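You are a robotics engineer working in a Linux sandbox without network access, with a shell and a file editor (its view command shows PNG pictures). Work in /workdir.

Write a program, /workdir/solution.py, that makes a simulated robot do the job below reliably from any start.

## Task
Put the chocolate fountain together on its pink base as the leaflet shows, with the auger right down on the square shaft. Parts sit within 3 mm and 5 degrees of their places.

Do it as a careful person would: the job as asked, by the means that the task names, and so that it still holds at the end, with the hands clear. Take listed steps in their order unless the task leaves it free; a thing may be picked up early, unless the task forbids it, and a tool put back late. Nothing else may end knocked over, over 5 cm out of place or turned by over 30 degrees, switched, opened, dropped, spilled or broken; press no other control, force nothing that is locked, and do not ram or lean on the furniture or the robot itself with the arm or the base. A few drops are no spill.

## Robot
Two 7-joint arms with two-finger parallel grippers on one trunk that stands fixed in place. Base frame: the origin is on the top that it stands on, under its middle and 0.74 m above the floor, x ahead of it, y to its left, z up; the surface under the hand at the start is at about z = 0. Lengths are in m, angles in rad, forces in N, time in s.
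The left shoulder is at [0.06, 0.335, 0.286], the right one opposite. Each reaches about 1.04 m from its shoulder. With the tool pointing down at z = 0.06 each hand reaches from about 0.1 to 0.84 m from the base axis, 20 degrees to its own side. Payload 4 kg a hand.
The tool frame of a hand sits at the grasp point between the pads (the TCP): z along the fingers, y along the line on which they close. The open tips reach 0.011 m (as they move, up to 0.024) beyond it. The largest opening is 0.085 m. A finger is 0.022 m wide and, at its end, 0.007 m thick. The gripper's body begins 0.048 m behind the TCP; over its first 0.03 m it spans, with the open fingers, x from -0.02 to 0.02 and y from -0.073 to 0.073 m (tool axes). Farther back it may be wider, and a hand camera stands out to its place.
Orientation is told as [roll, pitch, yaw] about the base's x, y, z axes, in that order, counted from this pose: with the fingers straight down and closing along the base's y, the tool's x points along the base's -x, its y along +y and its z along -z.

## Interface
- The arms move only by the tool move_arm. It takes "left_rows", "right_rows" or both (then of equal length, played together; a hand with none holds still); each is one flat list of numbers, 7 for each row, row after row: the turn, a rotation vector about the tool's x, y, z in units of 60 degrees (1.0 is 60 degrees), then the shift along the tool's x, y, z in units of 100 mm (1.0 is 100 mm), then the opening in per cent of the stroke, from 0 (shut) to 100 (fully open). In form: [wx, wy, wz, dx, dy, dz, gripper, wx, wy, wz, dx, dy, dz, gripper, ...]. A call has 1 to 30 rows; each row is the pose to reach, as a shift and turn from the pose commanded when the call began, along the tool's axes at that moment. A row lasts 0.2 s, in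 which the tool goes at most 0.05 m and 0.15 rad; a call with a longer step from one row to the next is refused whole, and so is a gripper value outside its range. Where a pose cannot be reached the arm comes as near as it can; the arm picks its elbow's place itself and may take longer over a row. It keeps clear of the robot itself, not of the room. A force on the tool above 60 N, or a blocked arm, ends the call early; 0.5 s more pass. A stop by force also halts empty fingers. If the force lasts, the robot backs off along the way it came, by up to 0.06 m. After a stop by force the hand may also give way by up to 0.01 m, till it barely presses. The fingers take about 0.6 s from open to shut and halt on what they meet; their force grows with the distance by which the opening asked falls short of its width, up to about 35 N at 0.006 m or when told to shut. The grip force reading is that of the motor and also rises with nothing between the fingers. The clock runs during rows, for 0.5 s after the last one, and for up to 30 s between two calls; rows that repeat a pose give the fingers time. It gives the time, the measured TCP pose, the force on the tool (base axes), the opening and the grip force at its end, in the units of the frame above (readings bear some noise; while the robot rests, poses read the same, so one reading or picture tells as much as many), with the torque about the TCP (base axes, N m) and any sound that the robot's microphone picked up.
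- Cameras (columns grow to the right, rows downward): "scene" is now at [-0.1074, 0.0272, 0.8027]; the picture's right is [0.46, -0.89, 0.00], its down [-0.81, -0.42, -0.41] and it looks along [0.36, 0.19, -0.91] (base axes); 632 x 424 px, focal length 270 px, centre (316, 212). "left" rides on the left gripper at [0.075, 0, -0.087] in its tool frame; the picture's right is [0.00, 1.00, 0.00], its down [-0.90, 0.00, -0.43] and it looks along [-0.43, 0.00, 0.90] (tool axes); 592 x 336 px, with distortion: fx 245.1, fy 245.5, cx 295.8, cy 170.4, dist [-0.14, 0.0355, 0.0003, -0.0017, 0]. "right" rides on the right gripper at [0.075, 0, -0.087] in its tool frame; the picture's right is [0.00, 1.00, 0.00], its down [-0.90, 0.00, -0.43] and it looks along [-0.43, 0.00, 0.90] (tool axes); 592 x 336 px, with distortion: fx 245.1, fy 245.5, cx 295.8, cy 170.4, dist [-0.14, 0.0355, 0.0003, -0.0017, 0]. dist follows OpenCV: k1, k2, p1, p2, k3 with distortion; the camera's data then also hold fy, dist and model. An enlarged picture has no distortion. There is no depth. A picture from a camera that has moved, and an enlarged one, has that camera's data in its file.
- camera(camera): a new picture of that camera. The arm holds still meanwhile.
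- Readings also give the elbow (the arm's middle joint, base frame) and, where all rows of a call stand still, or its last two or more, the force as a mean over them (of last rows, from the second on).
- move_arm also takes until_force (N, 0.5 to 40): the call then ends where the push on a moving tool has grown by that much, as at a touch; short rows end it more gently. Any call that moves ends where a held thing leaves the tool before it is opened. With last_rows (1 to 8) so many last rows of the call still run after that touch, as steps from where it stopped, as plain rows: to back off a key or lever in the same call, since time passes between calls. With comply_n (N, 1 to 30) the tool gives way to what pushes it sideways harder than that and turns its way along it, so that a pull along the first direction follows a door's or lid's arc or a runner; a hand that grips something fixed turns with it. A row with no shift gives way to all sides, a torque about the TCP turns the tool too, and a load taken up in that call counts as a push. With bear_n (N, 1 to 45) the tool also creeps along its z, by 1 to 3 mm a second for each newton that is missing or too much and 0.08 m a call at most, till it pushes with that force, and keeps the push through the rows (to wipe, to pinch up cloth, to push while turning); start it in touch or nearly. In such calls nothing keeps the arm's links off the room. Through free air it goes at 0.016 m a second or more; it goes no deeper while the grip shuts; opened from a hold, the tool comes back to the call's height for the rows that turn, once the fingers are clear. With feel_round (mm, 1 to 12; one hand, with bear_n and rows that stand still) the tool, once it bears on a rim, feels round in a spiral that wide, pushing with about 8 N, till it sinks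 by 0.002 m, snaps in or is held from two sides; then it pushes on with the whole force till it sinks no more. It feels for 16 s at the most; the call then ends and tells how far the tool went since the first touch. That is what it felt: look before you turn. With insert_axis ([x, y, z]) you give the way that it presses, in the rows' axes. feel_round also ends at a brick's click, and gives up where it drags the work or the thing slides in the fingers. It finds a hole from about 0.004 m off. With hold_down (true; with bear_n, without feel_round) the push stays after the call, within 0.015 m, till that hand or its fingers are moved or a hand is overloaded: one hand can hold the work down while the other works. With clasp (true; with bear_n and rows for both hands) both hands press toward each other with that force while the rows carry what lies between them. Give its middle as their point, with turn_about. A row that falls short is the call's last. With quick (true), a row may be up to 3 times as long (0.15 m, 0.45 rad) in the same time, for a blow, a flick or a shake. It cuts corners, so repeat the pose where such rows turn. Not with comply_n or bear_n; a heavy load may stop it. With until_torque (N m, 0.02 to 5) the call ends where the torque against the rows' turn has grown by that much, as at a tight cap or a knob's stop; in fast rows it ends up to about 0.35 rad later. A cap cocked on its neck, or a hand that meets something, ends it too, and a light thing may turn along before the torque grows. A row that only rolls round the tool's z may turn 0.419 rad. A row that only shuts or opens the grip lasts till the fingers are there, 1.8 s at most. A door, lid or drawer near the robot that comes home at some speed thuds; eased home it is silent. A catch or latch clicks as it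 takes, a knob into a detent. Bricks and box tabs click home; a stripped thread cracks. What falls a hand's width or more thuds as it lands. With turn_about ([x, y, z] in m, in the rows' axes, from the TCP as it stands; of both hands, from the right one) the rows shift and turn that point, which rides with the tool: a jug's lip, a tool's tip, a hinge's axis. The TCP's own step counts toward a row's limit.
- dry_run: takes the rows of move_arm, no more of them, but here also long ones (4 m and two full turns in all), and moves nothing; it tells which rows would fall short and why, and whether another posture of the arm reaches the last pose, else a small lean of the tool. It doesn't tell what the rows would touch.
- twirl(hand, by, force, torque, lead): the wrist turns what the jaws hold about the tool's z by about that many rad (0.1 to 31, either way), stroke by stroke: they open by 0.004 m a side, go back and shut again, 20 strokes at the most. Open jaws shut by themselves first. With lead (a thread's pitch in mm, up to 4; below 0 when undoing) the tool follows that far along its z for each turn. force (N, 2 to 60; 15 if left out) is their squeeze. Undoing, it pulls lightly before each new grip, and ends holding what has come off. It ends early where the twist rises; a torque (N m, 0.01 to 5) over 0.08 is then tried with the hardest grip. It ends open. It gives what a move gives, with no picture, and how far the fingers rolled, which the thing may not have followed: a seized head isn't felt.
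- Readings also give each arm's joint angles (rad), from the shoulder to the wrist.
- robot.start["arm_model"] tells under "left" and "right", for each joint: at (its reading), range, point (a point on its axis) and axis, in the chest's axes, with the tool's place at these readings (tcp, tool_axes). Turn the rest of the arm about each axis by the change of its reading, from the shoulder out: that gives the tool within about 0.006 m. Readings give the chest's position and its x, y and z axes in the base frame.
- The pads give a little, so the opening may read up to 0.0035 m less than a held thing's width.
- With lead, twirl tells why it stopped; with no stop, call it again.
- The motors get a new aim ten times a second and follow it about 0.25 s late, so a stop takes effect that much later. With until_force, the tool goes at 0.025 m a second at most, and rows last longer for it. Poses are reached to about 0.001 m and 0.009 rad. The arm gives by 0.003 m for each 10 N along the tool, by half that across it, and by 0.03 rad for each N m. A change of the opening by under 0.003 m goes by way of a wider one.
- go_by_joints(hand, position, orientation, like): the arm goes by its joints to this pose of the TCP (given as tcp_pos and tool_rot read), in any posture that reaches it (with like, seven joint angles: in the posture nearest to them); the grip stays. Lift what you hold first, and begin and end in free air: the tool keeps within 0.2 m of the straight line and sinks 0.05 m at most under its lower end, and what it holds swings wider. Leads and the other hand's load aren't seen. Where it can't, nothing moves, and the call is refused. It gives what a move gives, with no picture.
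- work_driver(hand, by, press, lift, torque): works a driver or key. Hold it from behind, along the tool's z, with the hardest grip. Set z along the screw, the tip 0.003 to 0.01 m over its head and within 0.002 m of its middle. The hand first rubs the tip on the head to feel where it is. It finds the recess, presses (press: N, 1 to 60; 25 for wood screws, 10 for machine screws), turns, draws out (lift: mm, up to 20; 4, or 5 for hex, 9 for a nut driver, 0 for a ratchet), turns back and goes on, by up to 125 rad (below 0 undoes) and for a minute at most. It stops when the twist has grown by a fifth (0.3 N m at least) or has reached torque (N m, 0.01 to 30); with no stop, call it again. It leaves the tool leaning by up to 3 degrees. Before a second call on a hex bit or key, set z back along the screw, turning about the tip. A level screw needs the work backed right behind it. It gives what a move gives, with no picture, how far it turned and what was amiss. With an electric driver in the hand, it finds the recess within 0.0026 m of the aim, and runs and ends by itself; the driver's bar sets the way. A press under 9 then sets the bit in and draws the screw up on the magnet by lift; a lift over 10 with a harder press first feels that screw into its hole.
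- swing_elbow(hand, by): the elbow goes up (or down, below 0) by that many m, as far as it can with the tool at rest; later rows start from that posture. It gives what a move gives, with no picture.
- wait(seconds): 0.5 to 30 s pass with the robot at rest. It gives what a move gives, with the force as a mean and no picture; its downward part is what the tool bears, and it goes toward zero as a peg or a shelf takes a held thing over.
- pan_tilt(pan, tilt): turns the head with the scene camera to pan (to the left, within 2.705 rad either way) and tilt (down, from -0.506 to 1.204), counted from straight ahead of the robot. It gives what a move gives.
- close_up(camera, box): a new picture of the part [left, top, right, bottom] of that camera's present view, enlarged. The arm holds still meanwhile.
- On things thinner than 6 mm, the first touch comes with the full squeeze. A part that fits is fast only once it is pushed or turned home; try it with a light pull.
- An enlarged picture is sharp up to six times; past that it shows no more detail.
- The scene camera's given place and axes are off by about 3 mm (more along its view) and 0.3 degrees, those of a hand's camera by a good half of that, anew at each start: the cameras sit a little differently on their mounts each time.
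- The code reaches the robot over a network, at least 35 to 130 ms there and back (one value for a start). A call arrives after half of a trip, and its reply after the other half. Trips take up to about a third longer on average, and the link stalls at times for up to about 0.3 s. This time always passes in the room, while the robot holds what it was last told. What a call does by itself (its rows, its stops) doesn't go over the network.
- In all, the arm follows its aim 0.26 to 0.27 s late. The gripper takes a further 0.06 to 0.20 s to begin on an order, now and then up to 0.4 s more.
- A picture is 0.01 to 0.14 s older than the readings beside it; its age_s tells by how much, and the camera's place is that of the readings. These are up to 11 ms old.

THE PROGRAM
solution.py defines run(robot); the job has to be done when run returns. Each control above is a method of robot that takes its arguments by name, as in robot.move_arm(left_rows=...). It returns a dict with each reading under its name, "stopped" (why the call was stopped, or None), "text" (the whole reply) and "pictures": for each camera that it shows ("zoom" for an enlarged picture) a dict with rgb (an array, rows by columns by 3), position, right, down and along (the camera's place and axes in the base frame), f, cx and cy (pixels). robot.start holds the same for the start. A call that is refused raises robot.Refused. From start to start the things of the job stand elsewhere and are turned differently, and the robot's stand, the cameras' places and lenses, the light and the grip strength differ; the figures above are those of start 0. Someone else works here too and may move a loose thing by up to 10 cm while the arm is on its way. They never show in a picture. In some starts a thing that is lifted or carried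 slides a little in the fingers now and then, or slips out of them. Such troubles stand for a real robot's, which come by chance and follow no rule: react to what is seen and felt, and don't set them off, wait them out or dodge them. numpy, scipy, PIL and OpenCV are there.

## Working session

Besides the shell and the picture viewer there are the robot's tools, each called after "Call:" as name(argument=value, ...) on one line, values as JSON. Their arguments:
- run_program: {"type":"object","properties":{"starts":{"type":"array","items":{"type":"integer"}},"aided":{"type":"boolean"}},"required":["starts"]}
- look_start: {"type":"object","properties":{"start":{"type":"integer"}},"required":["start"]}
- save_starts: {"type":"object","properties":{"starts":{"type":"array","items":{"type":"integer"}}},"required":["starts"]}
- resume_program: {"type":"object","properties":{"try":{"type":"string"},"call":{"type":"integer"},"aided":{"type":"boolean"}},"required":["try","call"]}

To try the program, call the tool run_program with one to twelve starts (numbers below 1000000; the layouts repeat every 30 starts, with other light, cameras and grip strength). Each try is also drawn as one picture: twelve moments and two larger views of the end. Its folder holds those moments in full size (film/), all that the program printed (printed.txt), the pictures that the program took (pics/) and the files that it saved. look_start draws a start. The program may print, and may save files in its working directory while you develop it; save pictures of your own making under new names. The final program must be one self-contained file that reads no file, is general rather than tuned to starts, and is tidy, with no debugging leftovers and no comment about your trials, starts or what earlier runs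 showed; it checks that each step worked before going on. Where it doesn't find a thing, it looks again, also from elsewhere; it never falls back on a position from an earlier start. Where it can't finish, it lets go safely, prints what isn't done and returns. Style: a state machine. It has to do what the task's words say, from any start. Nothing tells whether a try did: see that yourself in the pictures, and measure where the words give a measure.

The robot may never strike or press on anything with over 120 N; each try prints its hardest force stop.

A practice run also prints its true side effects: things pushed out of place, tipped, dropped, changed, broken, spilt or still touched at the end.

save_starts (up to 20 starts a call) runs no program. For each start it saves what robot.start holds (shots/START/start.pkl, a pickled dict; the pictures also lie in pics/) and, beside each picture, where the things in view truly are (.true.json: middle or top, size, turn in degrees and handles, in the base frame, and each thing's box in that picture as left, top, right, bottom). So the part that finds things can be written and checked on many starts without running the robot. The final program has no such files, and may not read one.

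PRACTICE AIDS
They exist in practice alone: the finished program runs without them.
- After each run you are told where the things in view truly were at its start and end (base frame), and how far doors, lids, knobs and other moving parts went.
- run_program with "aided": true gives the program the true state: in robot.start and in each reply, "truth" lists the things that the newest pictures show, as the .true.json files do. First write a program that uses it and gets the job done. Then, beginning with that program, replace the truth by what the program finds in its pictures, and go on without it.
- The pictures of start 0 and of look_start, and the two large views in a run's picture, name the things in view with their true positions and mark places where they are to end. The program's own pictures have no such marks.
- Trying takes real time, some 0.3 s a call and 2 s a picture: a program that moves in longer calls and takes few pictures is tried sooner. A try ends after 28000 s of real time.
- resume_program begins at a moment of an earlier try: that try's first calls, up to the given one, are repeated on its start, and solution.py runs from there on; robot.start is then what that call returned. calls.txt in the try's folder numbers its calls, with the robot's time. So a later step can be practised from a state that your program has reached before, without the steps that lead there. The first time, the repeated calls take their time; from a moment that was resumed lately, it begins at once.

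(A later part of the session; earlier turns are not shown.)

```bash
cd /workdir && ls -la . dev src runs && cat dev/xlib.py && cat dev/e6.py
```

```text
.:
total 44
drwxr-xr-x  8 agent agent 4096 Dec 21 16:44 .
drwxr-xr-x 22 root  root  4096 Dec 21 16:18 ..
drwxr-xr-x  2 agent agent 4096 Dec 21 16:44 dev
drwxr-xr-x  2 agent agent 4096 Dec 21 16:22 pics
drwxr-xr-x 14 agent agent 4096 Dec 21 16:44 runs
drwxr-xr-x 22 agent agent 4096 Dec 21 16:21 shots
-rw-r--r--  1 agent agent 6103 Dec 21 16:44 solution.py
drwxr-xr-x  2 agent agent 4096 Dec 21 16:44 src
drwxr-xr-x  3 agent agent 4096 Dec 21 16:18 start0

dev:
total 76
drwxr-xr-x 2 agent agent 4096 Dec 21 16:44 .
drwxr-xr-x 8 agent agent 4096 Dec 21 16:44 ..
-rw-r--r-- 1 agent agent 1055 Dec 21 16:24 e1.py
-rw-r--r-- 1 agent agent 1951 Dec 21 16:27 e2.py
-rw-r--r-- 1 agent agent 2085 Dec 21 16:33 e3.py
-rw-r--r-- 1 agent agent 1766 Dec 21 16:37 e4.py
-rw-r--r-- 1 agent agent  883 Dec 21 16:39 e5.py
-rw-r--r-- 1 agent agent 2213 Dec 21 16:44 e6.py
-rw-r--r-- 1 agent agent  955 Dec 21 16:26 k1.py
-rw-r--r-- 1 agent agent  336 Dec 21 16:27 k2.py
-rw-r--r-- 1 agent agent 1392 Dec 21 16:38 k3.py
-rw-r--r-- 1 agent agent 1206 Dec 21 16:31 m1.py
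-rw-r--r-- 1 agent agent  539 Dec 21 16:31 m2.py
-rw-r--r-- 1 agent agent  721 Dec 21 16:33 m3.py
-rw-r--r-- 1 agent agent  411 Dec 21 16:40 m4.py
-rw-r--r-- 1 agent agent 1469 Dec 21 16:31 meas.py
-rw-r--r-- 1 agent agent  733 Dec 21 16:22 sheet.py
-rw-r--r-- 1 agent agent  570 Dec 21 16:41 v1.py
-rw-r--r-- 1 agent agent 3890 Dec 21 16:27 xlib.py

runs:
total 56
drwxr-xr-x 14 agent agent 4096 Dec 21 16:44 .
drwxr-xr-x  8 agent agent 4096 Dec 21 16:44 ..
drwxr-xr-x  4 agent agent 4096 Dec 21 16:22 002_start0
drwxr-xr-x  4 agent agent 4096 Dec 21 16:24 003_start0
drwxr-xr-x  4 agent agent 4096 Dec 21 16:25 004_start0
drwxr-xr-x  4 agent agent 4096 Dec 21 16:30 005_start0
drwxr-xr-x  4 agent agent 4096 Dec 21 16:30 005_start11
drwxr-xr-x  4 agent agent 4096 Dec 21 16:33 006_start6
drwxr-xr-x  4 agent agent 4096 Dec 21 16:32 006_start9
drwxr-xr-x  4 agent agent 4096 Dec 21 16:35 007_start6
drwxr-xr-x  4 agent agent 4096 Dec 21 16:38 008_start0
drwxr-xr-x  4 agent agent 4096 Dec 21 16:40 009_start0
drwxr-xr-x  4 agent agent 4096 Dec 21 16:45 010_start17
drwxr-xr-x  4 agent agent 4096 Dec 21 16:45 010_start7

src:
total 36
drwxr-xr-x 2 agent agent 4096 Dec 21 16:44 .
drwxr-xr-x 8 agent agent 4096 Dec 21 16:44 ..
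-rw-r--r-- 1 agent agent 2712 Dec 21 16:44 a_base.py
-rw-r--r-- 1 agent agent 8954 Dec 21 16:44 b_parts.py
-rw-r--r-- 1 agent agent 9341 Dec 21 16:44 c_vision.py
import numpy as np, cv2, json, pickle, time
from scipy.spatial.transform import Rotation as Rot
R0=np.diag([-1.,1,-1])
def rmat(rpy): return Rot.from_euler('xyz',rpy).as_matrix()@R0
def rpy(R): return Rot.from_matrix(R@R0).as_euler('xyz')
def Rz(a): return Rot.from_euler('z',a).as_matrix()
def Ry(a): return Rot.from_euler('y',a).as_matrix()
def tool(yaw,tilt=0):
    # tilt>0: the camera side goes up
    return Rz(yaw)@Ry(tilt)@R0
class X:
    def __init__(s,robot):
        s.r=robot; s.last=dict(robot.start); s.grip={'left':100,'right':100}
        s.truth={t['name']:t for t in robot.start.get('truth',[])}
    def up(s,r):
        s.last.update(r)
        for t in r.get('truth',[]): s.truth[t['name']]=t
        return r
    def pose(s,h): return np.array(s.last[h+'_tcp_pos']),rmat(s.last[h+'_tool_rot'])
    def go(s,h,p=None,R=None,grip=None,step=0.04,ast=0.13,**kw):
        p0,Ra=s.pose(h)
        p=p0 if p is None else np.array(p,float); R=Ra if R is None else R
        if grip is not None: s.grip[h]=grip
        d=Ra.T@(p-p0); w=Rot.from_matrix(Ra.T@R).as_rotvec()
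        n=max(1,int(np.ceil(max(np.linalg.norm(d)/step,np.linalg.norm(w)/ast))))
        m=min(n,30)
        rows=[]
        for i in range(1,m+1):
            f=i/n; rows+=list(w*f/(np.pi/3))+list(d*f*10)+[s.grip[h]]
        r=s.up(s.r.move_arm(**{h+'_rows':[float(v) for v in rows]},**kw))
        if n>30 and not r['stopped']: return s.go(h,p,R,None,step,ast,**kw)
        s.show(h,r)
        return r
    def show(s,h,r):
        print(f"t{r['time']:.1f}",h[0],r[h+'_tcp_pos'],r[h+'_tool_rot'],'F',r[h+'_force'],'T',r[h+'_torque'],'o',r[h+'_opening'],r[h+'_grip_force'],'q',r[h+'_joint angles'],r['stopped'] or '')
    def joints(s,h,p,R,like=None):
        kw={} if like is None else {'like':like}
        r=s.up(s.r.go_by_joints(hand=h,position=[float(v) for v in p],orientation=[float(v) for v in rpy(R)],**kw)); s.show(h,r); return r
    def zoom(s,h,pic,P,size):
        P=np.array(P)-pic['position']
        z=P@pic['along']; x=P@pic['right']/z; y=P@pic['down']/z
        k=pic.get('dist',[0,0]); r2=x*x+y*y; g=1+k[0]*r2+k[1]*r2*r2
        u=pic['cx']+pic['f']*x*g; v=pic['cy']+pic['f']*y*g
        a=size/z*pic['f']/2; H,W=pic['rgb'].shape[:2]
        box=[max(0,u-a*W/H),max(0,v-a),min(W,u+a*W/H),min(H,v+a)]
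        return s.up(s.r.close_up(camera=h,box=[int(b) for b in box]))['pictures']['zoom']
LIM=np.array([3.054,2.199,3.054,2.53,3.054,2.042,3.054])
SIGN={'left':np.array([-1,1,1,1,1,1,1.]),'right':np.array([1,1,-1,1,-1,1,-1.])}
SH={'left':np.array([.06,.33,.286]),'right':np.array([.06,-.33,.286])}
def wrap(a): return (a+np.pi)%(2*np.pi)-np.pi
def ik(h,p,R,sw,flip2=False,flip6=False):
    S=SH[h]; W=np.array(p)-R[:,2]*0.3095; d=W-S; L=np.linalg.norm(d); a,b=.4208,.3143
    if not 0.245<L<a+b-.005: return None
    n=d/L; u=np.array([0,0,1.])-n*n[2]; u/=np.linalg.norm(u); v=np.cross(n,u)
    c=(a*a+L*L-b*b)/(2*L); E=S+n*c+np.sqrt(a*a-c*c)*(u*np.cos(sw)+v*np.sin(sw))
    e=(E-S)/a; f=(W-E)/b
    t1=np.arctan2(e[1],e[0]); t2=np.arccos(e[2])
    if flip2: t1=wrap(t1+np.pi); t2=-t2
    M=Rz(t1)@Ry(t2); g=M.T@f; t3=np.arctan2(g[1],g[0]); t4=np.arccos(g[2])
    M=M@Rz(t3)@Ry(t4); g=M.T@R[:,2]; t5=np.arctan2(g[1],g[0]); t6=np.arccos(g[2])
    if flip6: t5=wrap(t5+np.pi); t6=-t6
    M=M@Rz(t5)@Ry(t6); g=M.T@(-R[:,0]); t7=np.arctan2(g[1],g[0])
    return np.array([t1,t2,t3,t4,t5,t6,t7])*SIGN[h]
def best_ik(h,p,R):
    best=None
    for sw in np.arange(-1.5,1.51,.1):
        for f2 in (0,1):
            for f6 in (0,1):
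                q=ik(h,p,R,sw,f2,f6)
                if q is None: continue
                m=(LIM-abs(q)).min()
                if m<0.05: continue
                c=abs(sw)+3*max(0,.4-m)+.1*abs(q[0])+.1*abs(q[2])+.1*abs(q[4])
                if best is None or c<best[0]: best=(c,q)
    return None if best is None else [round(float(v),3) for v in best[1]]
def run(robot):
    x=X(robot); x.show=lambda h,r:None; T=x.truth; out=[]
    x.go('right',x.pose('right')[0]*[1,1,0]+[0,0,0.42]); x.go('left',x.pose('left')[0]*[1,1,0]+[0,0,0.42])
    p=[0.3,-.45,.55]; x.joints('right',p,tool(np.pi),best_ik('right',p,tool(np.pi)))
    def shoot(h,names):
        pic=x.up(robot.camera(camera=h))['pictures'][h]
        p,R=x.pose(h)
        for n in names:
            c=np.array(T[n]['centre']); d=R.T@(c-pic['position'])
            if -.12<-d[0]/d[2]<.62 and abs(d[1]/d[2])<.95:
                el=np.linalg.norm((c-pic['position'])[:2])/np.linalg.norm(c-pic['position'])
                z=x.zoom(h,pic,c,(T[n]['size'][0]+T[n]['size'][2]*el)*1.25*max(1,np.linalg.norm(d)/(pic['along']@(c-pic['position']))))
                out.append(dict(cam=h,name=n,pic=z,truth=dict(x.truth[n]),tool=(p,R),open=x.last[h+'_opening']))
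    for h,names,views in (('left',['fountain base','fountain basin','fountain auger','fountain tower','fountain crown'],
          [(.33,.35,.32,180,0),(.2,.15,.3,270,0),(.35,.1,.3,-90,35),(.3,.45,.3,90,10),(.45,.3,.33,150,30),(.42,.15,.3,180,0),(.25,.3,.3,-10,0),(.3,.2,.3,100,40)]),
          ('right',['fountain base','large fountain tier','middle fountain tier','small fountain tier','auger stabiliser'],
          [(.35,-.15,.25,180,0),(.3,-.25,.25,270,0),(.35,-.3,.25,-90,40),(.3,-.1,.25,90,10),(.42,-.3,.2,200,10),(.2,-.1,.25,10,0),(.3,-.1,.25,100,40),(.3,-.35,.25,90,0)])):
        for v in views:
            p=v[:3];R=tool(np.radians(v[3]),np.radians(v[4]))
            try:
                x.go(h,x.pose(h)[0]*[1,1,0]+[0,0,0.38]); P=[p[0],p[1],.38]
                x.joints(h,P,R,best_ik(h,P,R)); x.go(h,p,R); x.up(robot.wait(seconds=.5)); shoot(h,names)
            except robot.Refused as e: print(v,e)
        x.go(h,x.pose(h)[0]*[1,1,0]+[0,0,0.4])
        if h=='left':
            p=[0.3,.45,.55]; x.joints('left',p,tool(np.pi),best_ik('left',p,tool(np.pi)))
    pickle.dump(out,open('log.pkl','wb'))
    try:
        P=[.3,0,.45];R=tool(np.radians(-40),1.3); x.joints('right',P,R,best_ik('right',P,R)); robot.camera(camera='right')
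    except robot.Refused as e: print(e)
    robot.pan_tilt(pan=0,tilt=-.5); robot.camera(camera='scene')
```

```bash
cd /workdir && cat src/a_base.py src/b_parts.py src/c_vision.py dev/k3.py dev/sheet.py dev/meas.py
```

```text
"""Put the chocolate fountain together on its pink base, in the leaflet's order.

Every part is a solid of revolution with a few ribs, so it is found and measured by fitting the
edges of its model to the pictures. A planner picks hand, grasp and posture for each part, and a
state machine fetches it, lowers it by touch and checks that it sits.
Lengths are in m and angles in rad; only the parts' drawings are written in mm.
"""
from dataclasses import dataclass, field

import cv2
import numpy as np
from scipy.optimize import least_squares
from scipy.spatial.transform import Rotation

MM = 1e-3
DEG = np.pi / 180
HANDS = ("left", "right")
UP = np.array([0.0, 0.0, 1.0])
FINGERS_DOWN = np.diag([-1.0, 1.0, -1.0])


# ---------------------------------------------------------------- frames

def turn(vector):
    """Rotation matrices for rotation vectors of any leading shape."""
    vector = np.asarray(vector, float)
    return Rotation.from_rotvec(vector.reshape(-1, 3)).as_matrix().reshape(vector.shape + (3,))


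def turn_of(matrix):
    return Rotation.from_matrix(matrix.reshape(-1, 3, 3)).as_rotvec().reshape(matrix.shape[:-1])


def about_z(angle):
    return turn(np.multiply.outer(angle, UP))


def frame(place=(0, 0, 0), axes=np.eye(3)):
    place, axes = np.asarray(place, float), np.asarray(axes, float)
    pose = np.zeros(np.broadcast_shapes(place.shape[:-1], axes.shape[:-2]) + (4, 4))
    pose[..., :3, :3], pose[..., :3, 3], pose[..., 3, 3] = axes, place, 1
    return pose


def upright(x, y, z=0.0, yaw=0.0):
    return frame(np.stack(np.broadcast_arrays(x, y, z), -1), about_z(yaw))


def shifted(pose, by):
    return frame(pose[..., :3, 3] + by, pose[..., :3, :3])


def carry(pose, points):
    return points @ np.swapaxes(pose[..., :3, :3], -1, -2) + pose[..., None, :3, 3]


def blend(start, end, share):
    """The pose that lies the given share of the way from one pose to another."""
    swing = turn_of(start[:3, :3].T @ end[:3, :3])
    return frame(start[:3, 3] + np.multiply.outer(share, end[:3, 3] - start[:3, 3]),
                 start[:3, :3] @ turn(np.multiply.outer(share, swing)))


def yaw_of(pose):
    return np.arctan2(pose[..., 1, 0] - pose[..., 0, 1], pose[..., 0, 0] + pose[..., 1, 1])


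def lean_of(pose):
    return np.arccos(np.clip(pose[2, 2], -1, 1))


def apart(one, other):
    return np.linalg.norm(one[:2, 3] - other[:2, 3])


def wrap(angle, period=2 * np.pi):
    return (angle + period / 2) % period - period / 2


def unit(vectors):
    return vectors / (np.linalg.norm(vectors, axis=-1, keepdims=True) + 1e-12)


def polar(radius, angle, height):
    return np.stack(np.broadcast_arrays(radius * np.cos(angle), radius * np.sin(angle), height), -1)


# ---------------------------------------------------------------- the parts

CELL = 0.25


def stroke(corners, step=1.0):
    """Points along a line through the corners (mm), and its direction at each."""
    corners = np.asarray(corners, float)
    points, ways = [], []
    for start, end in zip(corners, corners[1:]):
        count = max(1, round(np.linalg.norm(end - start) / step))
        points.append(start + np.outer((np.arange(count) + 0.5) / count, end - start))
        ways.append(np.tile(unit(end - start), (count, 1)))
    return np.vstack(points), np.vstack(ways)


def section_map(outline, size):
    cells = np.zeros(size, np.uint8)
    cv2.fillPoly(cells, [np.round((np.array(outline) / CELL - 0.5) * 16).astype(np.int32)], 1, shift=4)
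    return cells.astype(bool)


@dataclass
class Ribs:
    """What breaks a part's roundness: count equal features, with the edges of one of them."""
    count: int
    lines: list
    section: list = None
    covers: object = None


@dataclass(eq=False)
class Part:
    """A solid of revolution: its half section (r, z), the circles and walls that show as edges."""
    name: str
    section: list
    rings: list
    walls: list
    ribs: Ribs = None

    def __post_init__(self):
        corners = np.array(self.section + (self.ribs and self.ribs.section or []), float)
        self.radius, self.height = corners.max(0) * MM
        self.period = 2 * np.pi / self.ribs.count if self.ribs else 0.0
        size = (corners.max(0)[::-1] / CELL + 2).astype(int)
        self.body = section_map(self.section, size)
        self.rib_body = section_map(self.ribs.section, size) if self.ribs and self.ribs.section else None

    def contains(self, points):
        x, y, z = np.moveaxis(points / MM, -1, 0)
        r = np.hypot(x, y)
        row, column = np.floor(z / CELL).astype(int), (r / CELL).astype(int)
        near = (row >= 0) & (row < self.body.shape[0]) & (column < self.body.shape[1])
        inside = np.zeros(r.shape, bool)
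        inside[near] = self.body[row[near], column[near]]
        if self.rib_body is not None:
            near[near] = self.rib_body[row[near], column[near]]
            inside[near] |= self.ribs.covers(r[near], wrap(np.arctan2(y[near], x[near]), self.period), z[near])
        return inside

    def hides(self, points, eye, skip=0.0):
        """Whether the part stands between points and an eye, all in its own frame."""
        way = unit(eye - points)
        flat = np.maximum((way[:, :2] ** 2).sum(1), 1e-9)
        middle = -(points[:, :2] * way[:, :2]).sum(1) / flat
        spread = middle ** 2 - ((points[:, :2] ** 2).sum(1) - self.radius ** 2) / flat
        half = np.sqrt(np.maximum(spread, 0))
        ends = np.sort((np.array([[0], [self.height]]) - points[:, 2]) / (way[:, 2] + 1e-9), 0)
        first = np.maximum(np.maximum(middle - half, ends[0]), skip)
        last = np.minimum(middle + half, ends[1])
        hidden = np.zeros(len(points), bool)
        rays = np.flatnonzero((spread > 0) & (last > first))
        if len(rays):
            steps = np.linspace(first[rays], last[rays], int((last - first)[rays].max() / (0.8 * MM)) + 2)
            hidden[rays] = self.contains(points[rays] + steps[..., None] * way[rays]).any(0)
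        return hidden

    def edges(self, eye, step):
        """The edge points that an eye sees, their directions, and which belong to the ribs."""
        step, (x, y, z) = step / MM, eye / MM
        points, ways = [], []
        for r, height in self.rings:
            angle = np.linspace(0, 2 * np.pi, max(10, int(2 * np.pi * r / step)), endpoint=False)
            points.append(polar(r, angle, height))
            ways.append(polar(1, angle + np.pi / 2, 0))
        for wall in self.walls:
            at, along = stroke(wall, step)
            cosine = (at[:, 0] + along[:, 0] * (z - at[:, 1]) / along[:, 1]) / (np.hypot(x, y) + 1e-9)
            at, along, cosine = (v[abs(cosine) < 1] for v in (at, along, cosine))
            for side in (1, -1):
                angle = np.arctan2(y, x) + side * np.arccos(cosine)
                points.append(polar(at[:, 0], angle, at[:, 1]))
                ways.append(polar(along[:, 0], angle, along[:, 1]))
        round_count = sum(map(len, points))
        for line in self.ribs.lines if self.ribs else ():
            at, along = stroke(line, step)
            for axes in about_z(np.arange(self.ribs.count) * self.period):
                points.append(at @ axes.T)
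                ways.append(along @ axes.T)
        points, ways = np.vstack(points) * MM, np.vstack(ways)
        ribbed = np.arange(len(points)) >= round_count
        sight = unit(eye - points)
        across = np.cross(sight, ways)
        aside = 0.45 * MM * unit(across)
        seen = ~(self.hides(points + aside, eye, 0.7 * MM) & self.hides(points - aside, eye, 0.7 * MM))
        seen &= np.linalg.norm(across, axis=1) > 0.25
        return points[seen], ways[seen], ribbed[seen]


def arc(radius, half, height, count=4):
    return list(polar(radius, np.linspace(-half, half, count), height))


def tier(name, rim, shoulder, collar, bore, top):
    angle = np.linspace(0, 87, 13) * DEG
    dome = list(zip(collar + (rim - collar) * np.cos(angle), shoulder * np.sin(angle)))
    section = dome + [(collar, shoulder), (collar, top), (bore, top), (bore, shoulder - 2), (rim - 12, 10), (rim - 2, 0)]
    return Part(name, section, [(rim, 0), (collar, top), (bore, top)], [dome, [(collar, shoulder), (collar, top)]])


def shaft():
    lines = [[(4, 4, 69), (4, 4, 81)], [(4, -4, 81), (4, 4, 81), (2.2, 2.2, 84), (2.2, -2.2, 84)]]
    return Ribs(4, lines, [(0, 69), (5.7, 69), (5.7, 81), (3.1, 84), (0, 84)],
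                lambda r, angle, z: r * np.cos(angle) < np.interp(z, (81, 84), (4, 2.2)))


def lugs(inner=25.2, outer=28.5, half=15 * DEG, foot=3, top=21):
    lines = [arc(outer, half, top), arc(inner, half, top - 2)]
    for side in (half, -half):
        lines += [polar(outer, side, np.array([foot, top])), polar(inner, side, np.array([foot, top - 2]))]
    return Ribs(4, lines, [(inner, foot), (outer, foot), (outer, top), (inner + 2, top), (inner, top - 2)],
                lambda r, angle, z: abs(angle) < half)


def flights(outer=13.0, pitch=18.0, foot=17.0, top=131.0, thick=1.5, phase=0.0):
    height = np.arange(foot, top + 0.1, 0.5)
    angle = phase + 2 * np.pi * (height - foot) / pitch
    return Ribs(1, [polar(outer, angle, height + rise) for rise in (0, thick)],
                [(4, foot), (outer, foot), (outer, top + thick), (4, top + thick)],
                lambda r, angle, z: (z - foot - pitch * (angle - phase) / (2 * np.pi)) % pitch < thick)


def windows(radius=24.7, size=4.5, height=7.0):
    angle = np.linspace(0, 2 * np.pi, 11)
    return Ribs(4, [polar(radius, np.pi / 4 + size * np.cos(angle) / radius, height + size * np.sin(angle))])


def fins(half=1.1):
    section = [(7.5, 0), (19.5, 0), (21.5, 3), (21.5, 4.5), (7.5, 7.5)]
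    lines = [[(r, side, z) for r, z in section] for side in (half, -half)]
    return Ribs(6, lines + [[(21.5, -half, 4), (21.5, half, 4)]], section,
                lambda r, angle, z: r * abs(np.sin(angle)) < half)


BASE = Part("base", [(0, 0), (70, 0), (66.5, 50), (61.5, 56), (8.7, 56), (8.7, 68), (7.5, 69), (0, 69)],
            [(70, 0), (66.5, 50), (61.5, 56), (8.7, 56), (8.7, 68)], [[(70, 0), (66.5, 50)], [(8.7, 56), (8.7, 68)]],
            shaft())
BASIN = Part("basin", [(9.3, 0), (66, 0), (82, 36), (79, 36), (64, 3), (12, 3), (12, 12), (9.3, 12)],
             [(82, 36), (79, 36), (66, 0), (64, 3), (12, 12), (9.3, 12)], [[(66, 0), (82, 36)]], lugs())
AUGER = Part("auger", [(0, 0), (13, 0), (13, 2), (8.8, 4), (8.8, 17), (4.7, 18), (4.7, 139), (2.6, 143), (2.6, 164),
                       (0.8, 166), (0, 166)], [(13, 0), (13, 2), (2.6, 164)],
             [[(8.8, 4), (8.8, 17)], [(4.7, 18), (4.7, 139), (2.6, 143), (2.6, 164)]], flights())
STEPS = [(24.7, 0, 62), (22.7, 62, 96), (20.3, 96, 129), (18.0, 129, 155)]
TOWER = Part("tower", [(16, 0)] + [(r, z) for r, low, high in STEPS for z in (low, high - 1)] + [(17, 155), (16, 155)],
             [(24.7, 0), (16, 155)] + [(r, high - 1) for r, low, high in STEPS],
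             [[(r, low), (r, high - 1)] for r, low, high in STEPS], windows())
LARGE = tier("large tier", 58.0, 23, 26.2, 23.2, 35)
MIDDLE = tier("middle tier", 47.5, 20, 23.8, 20.8, 32)
SMALL = tier("small tier", 36.5, 17, 21.3, 18.3, 29)
CROWN = Part("crown", [(18.5, 0), (21.8, 0), (21.8, 10), (24.5, 13), (27, 28), (24.5, 28), (22, 13), (15, 13), (15, 10),
                       (18.5, 10)], [(27, 28), (24.5, 28), (22, 13), (15, 13), (21.8, 0), (24.5, 13)],
             [[(21.8, 0), (21.8, 10)], [(24.5, 13), (27, 28)]])
STABILISER = Part("stabiliser", [(0, 0), (7.5, 0), (7.5, 30), (5, 33), (0, 33)], [(7.5, 30), (5, 33)],
                  [[(7.5, 0), (7.5, 30)]], fins())
PARTS = (BASE, BASIN, AUGER, TOWER, LARGE, MIDDLE, SMALL, CROWN, STABILISER)


# ---------------------------------------------------------------- pictures

class Picture:
    """A picture with its camera's geometry, corrected by what is known of the mount's error."""

    def __init__(self, data, mount):
        self.rgb = data["rgb"]
        self.size = np.array(self.rgb.shape[1::-1])
        self.focal = np.array([data["f"], data.get("fy", data["f"])], float)
        self.centre = np.array([data["cx"], data["cy"]]) - 0.5
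        self.lens = data.get("dist")
        self.given = frame(data["position"], np.column_stack([data["right"], data["down"], data["along"]]))
        self.tones = cv2.GaussianBlur(np.log(self.rgb.astype(np.float32) + 20), (0, 0), 0.7)
        self.set_mount(mount)

    def set_mount(self, mount):
        self.pose = self.given @ frame(mount[:3], turn(mount[3:]))
        self.eye = self.pose[:3, 3]

    def project(self, points):
        local = (points - self.eye) @ self.pose[:3, :3]
        flat = local[..., :2] / np.maximum(local[..., 2:], 1e-3)
        if self.lens is not None:
            k1, k2, p1, p2 = self.lens[:4]
            flat = np.clip(flat, -3, 3)
            x, y, r2 = flat[..., 0], flat[..., 1], (flat ** 2).sum(-1)
            flat = flat * (1 + k1 * r2 + k2 * r2 ** 2)[..., None] + np.stack(
                [2 * p1 * x * y + p2 * (r2 + 2 * x * x), 2 * p2 * x * y + p1 * (r2 + 2 * y * y)], -1)
        return self.centre + self.focal * flat

    def shows(self, points, border=3):
        pixels = self.project(points)
        return ((pixels >= border) & (pixels < self.size - border)).all(-1)

    def grain(self, point):
        """How much of the world one pixel spans at a point."""
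        return max((point - self.eye) @ self.pose[:3, 2], 0.02) / self.focal[0]

    def sample(self, image, pixels):
        pixels = pixels.astype(np.float32)
        return cv2.remap(image, pixels[..., 0], pixels[..., 1], cv2.INTER_LINEAR, borderMode=cv2.BORDER_REPLICATE)


def edge_field(tones, blur):
    """Each pixel's edge as a complex number: its sureness, at twice the angle of its normal."""
    slope = (cv2.Sobel(tones, cv2.CV_32F, 1, 0) + 1j * cv2.Sobel(tones, cv2.CV_32F, 0, 1)) / 8
    doubled = (slope * slope).mean(-1)
    doubled /= abs(doubled) + 0.015 ** 2
    return cv2.GaussianBlur(doubled.real, (0, 0), blur) + 1j * cv2.GaussianBlur(doubled.imag, (0, 0), blur)


def lookup(image, columns, rows):
    return image[np.clip(np.rint(rows), 0, image.shape[0] - 1).astype(np.int32),
                 np.clip(np.rint(columns), 0, image.shape[1] - 1).astype(np.int32)]


@dataclass
class Fit:
    """A part's pose in a picture, and the edge points (in the part's frame) that bear it out."""
    picture: Picture
    pose: np.ndarray
    match: float = 0.0
    cover: float = 0.0
    rib_match: float = 0.0
    points: np.ndarray = None
    normals: np.ndarray = None
    pixels: np.ndarray = None

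    def misses(self, pose):
        return ((self.picture.project(carry(pose, self.points)) - self.pixels) * self.normals).sum(-1)


class Fitter:
    """Fits one part to one picture. hidden(points, eye) tells what other things cover."""

    def __init__(self, picture, part, pose, hidden):
        self.picture, self.part, self.hidden = picture, part, hidden
        self.grain = picture.grain(carry(pose, UP[None] * part.height / 2)[0])
        self.shrink = min(1.0, self.grain / (0.5 * MM))
        small = cv2.resize(picture.tones, None, fx=self.shrink, fy=self.shrink, interpolation=cv2.INTER_AREA)
        self.field = np.pad(edge_field(small, 0.7)[1:-1, 1:-1], 1)

    def outline(self, pose, step):
        """The visible edge points, their normals in the picture, which are ribs, and the share in view."""
        points, ways, ribbed = self.part.edges(carry(np.linalg.inv(pose), self.picture.eye[None])[0], step)
        placed = carry(pose, points)
        seen = self.picture.shows(placed) & ~self.hidden(placed, self.picture.eye)
        along = unit(self.picture.project(carry(pose, points + ways * 0.1 * MM)) - self.picture.project(placed))
        return points[seen], along[seen, ::-1] * (-1, 1), ribbed[seen], seen.mean()

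    def agreement(self, pixels, normals):
        pixels = (pixels + 0.5) * self.shrink - 0.5
        return (lookup(self.field, pixels[..., 0], pixels[..., 1]) * (normals @ (1, -1j)) ** 2).real

    def best_of(self, pose, changes, ribs_only=False):
        """Of the poses pose @ changes, the one whose edges agree best with the picture, and its score."""
        points, normals, ribbed, _ = self.outline(pose, max(2 * MM, self.part.radius / 12) if not ribs_only else MM)
        if ribs_only:
            points, normals = points[ribbed], normals[ribbed]
        scores = self.agreement(self.picture.project(carry(pose @ changes, points)), normals).sum(-1) / (len(points) + 10)
        return scores.max(), pose @ changes[scores.argmax()]

    def search(self, pose, reach, turns=1):
        """The best pose on a grid across the part's axis, in so many turns about it."""
        step = max(0.7 * MM, self.grain)
        ticks = np.arange(-(reach // step), reach // step + 1) * step
        grid = upright(*(v.ravel() for v in np.meshgrid(ticks, ticks)))
        tries = [self.best_of(pose @ upright(0, 0, 0, k * self.part.period / turns), grid) for k in range(turns)]
        return max(tries, key=lambda found: found[0])[1]

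    def search_turn(self, pose, turns=30):
        tries = [self.best_of(pose @ upright(0, 0, 0, yaw), np.eye(4)[None], True)
                 for yaw in np.arange(turns) * self.part.period / turns]
        return max(tries, key=lambda found: found[0])[1]

    def edge_offsets(self, pixels, normals, reach):
        """How far along each normal the likeliest edge lies (pixels), and whether there is one."""
        span = int(reach * 1.5) + 2
        ticks = np.arange(-span - 1, span + 2.0)
        strip = sum(self.picture.sample(self.picture.tones, pixels[:, None] + ticks[:, None] * normals[:, None]
                                        + side * normals[:, None, ::-1] * (1, -1)) for side in (-1.5, 0, 1.5)) / 3
        slope = np.sqrt(((strip[:, 2:] - strip[:, :-2]) ** 2).mean(-1)) / 2
        before, here, after = slope[:, :-2], slope[:, 1:-1], slope[:, 2:]
        peak = (here > before) & (here >= after) & (here > 0.012) & (here > 0.2 * slope.max(1, keepdims=True))
        offset = ticks[2:-2] + 0.5 * (after - before) / np.maximum(2 * here - before - after, 1e-6)
        merit = peak * here / (here + 0.03) * np.exp(-0.5 * (offset / reach) ** 2)
        choice = np.arange(len(pixels)), merit.argmax(1)
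        return offset[choice], merit[choice] > 0.02

    def refine(self, pose, slack, ribs=True, pivot=0.0):
        """Draws the model onto the edges. slack: how freely it may shift and turn about a height on its axis."""
        slack = np.array(slack, float)
        free = np.flatnonzero(slack)
        hinge, back = pose @ upright(0, 0, pivot), upright(0, 0, -pivot)
        change = np.zeros(6)

        def posed(change):
            return hinge @ frame(change[..., :3], turn(change[..., 3:])) @ back

        for index, reach in enumerate((1.2, 1.0, 0.7, 0.5, 0.4, 0.3)):
            reach = max(reach * MM / self.grain, 1.0)
            if index % 3 == 0:
                points, normals, ribbed, cover = self.outline(posed(change), max(MM, 2 * self.grain))
                used = ~ribbed | ribs
                if used.sum() < 20:
                    return Fit(self.picture, pose)
            pixels = self.picture.project(carry(posed(change), points))
            offset, found = self.edge_offsets(pixels, normals, reach)
            moved = self.picture.project(carry(posed(change + 1e-5 * np.eye(6)[free]), points))
            slopes = ((moved - pixels) * normals).sum(-1).T / 1e-5
            stiffness, step = np.diag(slack[free] ** -2.0), np.zeros(len(free))
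            for _ in range(4):
                weight = (found & used) / (1 + ((offset - slopes @ step) / (0.5 * reach)) ** 2) ** 2 / 4
                step = np.linalg.solve(slopes.T * weight @ slopes + stiffness,
                                       slopes.T @ (weight * offset) - stiffness @ change[free])
            change[free] += step
        good = found & (abs(offset - slopes @ step) < max(0.35 * MM / self.grain, 0.8))
        sure = good * np.clip(self.agreement(pixels, normals) * 3, 0, 1)
        kept = good & used
        return Fit(self.picture, posed(change), sure[used].mean(), cover, sure[ribbed].sum() / (ribbed.sum() + 5),
                   points[kept], normals[kept], (pixels + offset[:, None] * normals)[kept])

    def standing(self, pose, reach):
        """Fits the part as standing upright at the pose's height, within reach of it."""
        level = (0.01, 0.01, 0, 0, 0, 0)
        if self.part in (AUGER, STABILISER):
            pose = self.search(pose, reach, 8 if self.part is AUGER else 5)
            return self.refine(self.search(pose, MM, 16), level[:5] + (0.5,))
        fit = self.refine(self.search(pose, reach), level, ribs=False)
        if self.part.ribs and fit.match > 0.3:
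            ribbed = self.refine(self.search_turn(fit.pose), (0, 0, 0, 0, 0, 0.1))
            fit.points = carry(np.linalg.inv(ribbed.pose) @ fit.pose, fit.points)
            fit.pose, fit.rib_match = ribbed.pose, ribbed.rib_match
        return fit


exec(open('dev/xlib.py').read())
np.set_printoptions(precision=3,suppress=True,linewidth=170)
st=pickle.load(open('shots/0/start.pkl','rb')); m=st['arm_model']['right']
def fk(q):
    P=np.array(m['point']);A=np.array(m['axis']);R=np.eye(3);t=np.zeros(3);ax=[];pt=[]
    for j in range(7):
        ax.append(R@A[j]);pt.append(R@P[j]+t)
        r=Rot.from_rotvec((q[j]-m['at'][j])*A[j]).as_matrix(); t=t+R@(P[j]-r@P[j]); R=R@r
    p=R@m['tcp']+t; ax=np.array(ax);pt=np.array(pt)
    J=np.vstack([np.cross(ax,p-pt).T,ax.T])
    return p+st['chest position'],R@np.array(m['tool_axes']).T,J
for o in pickle.load(open('runs/008_start0/log.pkl','rb')):
    r=o['r']; p=np.array(r['right_tcp_pos']); R=rmat(r['right_tool_rot']); q=np.array(r['right_joint angles'])
    s=f"{o['kind']} {r['time']} e{(p-o['p'])*1000} {Rot.from_matrix(R@o['R'].T).as_rotvec()*1000} fk{(fk(q)[0]-p)*1000}"
    if o['kind']=='m' and np.linalg.norm(o['p']-o['p0'])>.05:
        z=np.array(o['q0']); w=Rot.from_matrix(o['R0'].T@o['R']).as_rotvec()
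        for f in np.linspace(0,1,60):
            for _ in range(2):
                a,B,J=fk(z); e=np.r_[o['p0']+(o['p']-o['p0'])*f-a,Rot.from_matrix(o['R0']@Rot.from_rotvec(w*f).as_matrix()@B.T).as_rotvec()]
                z=z+J.T@np.linalg.solve(J@J.T+1e-5*np.eye(6),e)
        s+=f"\n      q{q} minnorm-q{z-q}"
    if o['kind']=='j': s+=f"{q} {o['like']}"
    print(s)
import sys,cv2,numpy as np
def sheet(files,out,cols=2,scale=1.0):
    ims=[cv2.imread(f) if isinstance(f,str) else f for f in files]
    ims=[cv2.resize(i,None,fx=scale,fy=scale,interpolation=cv2.INTER_AREA if scale<1 else cv2.INTER_CUBIC) for i in ims]
    h=max(i.shape[0] for i in ims);w=max(i.shape[1] for i in ims)
    rows=(len(ims)+cols-1)//cols
    S=np.zeros((rows*h,cols*w,3),np.uint8)
    for k,i in enumerate(ims):
        S[k//cols*h:k//cols*h+i.shape[0],k%cols*w:k%cols*w+i.shape[1]]=i
        if isinstance(files[k],str): cv2.putText(S,files[k][-26:],(k%cols*w+3,k//cols*h+12),0,0.4,(0,255,255),1)
    cv2.imwrite(out,S)
if __name__=='__main__':
    sheet(sys.argv[4:],sys.argv[1],int(sys.argv[2]),float(sys.argv[3]))
exec(open('/workdir/dev/xlib.py').read())
from sheet import sheet
def load(f):
    d=json.load(open(f.replace('.png','.json')))
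    for k in ('position','right','down','along'): d[k]=np.array(d[k])
    d['rgb']=cv2.imread(f)[:,:,::-1].copy(); return d
def proj(pic,P):
    P=np.asarray(P)-pic['position']; z=P@pic['along']; x=P@pic['right']/z; y=P@pic['down']/z
    k=pic.get('dist') or [0,0,0,0]; r2=x*x+y*y; g=1+k[0]*r2+k[1]*r2*r2
    xd=x*g+2*k[2]*x*y+k[3]*(r2+2*x*x); yd=y*g+k[2]*(r2+2*y*y)+2*k[3]*x*y
    return np.stack([pic['cx']+pic['f']*xd,pic['cy']+pic.get('fy',pic['f'])*yd],-1)
def rect(pic,O,e1,e2,a,b,s,tick=5,gain=1):
    u=np.arange(a[0],a[1],1/s); v=np.arange(b[1],b[0],-1/s)
    P=np.array(O)+(u[None,:,None]*np.array(e1)+v[:,None,None]*np.array(e2))/1000
    m=proj(pic,P).astype(np.float32)
    im=cv2.remap(pic['rgb'][:,:,::-1],m[...,0],m[...,1],cv2.INTER_CUBIC)
    im=np.ascontiguousarray((255*(im/255.)**(1/gain)).astype(np.uint8))
    for t in range(int(np.ceil(a[0]/tick))*tick,int(a[1]),tick):
        for w in range(int(np.ceil(b[0]/tick))*tick,int(b[1]),tick):
            cv2.circle(im,(round((t-a[0])*s),round((b[1]-w)*s)),1,(0,0,255) if t%10==0 and w%10==0 else (255,128,0),-1)
    for t in range(int(np.ceil(a[0]/10))*10,int(a[1]),10): cv2.putText(im,str(t),(round((t-a[0])*s)-8,10),0,.35,(0,255,0))
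    for w in range(int(np.ceil(b[0]/10))*10,int(b[1]),10): cv2.putText(im,str(w),(0,round((b[1]-w)*s)+4),0,.35,(0,255,0))
    return im
```

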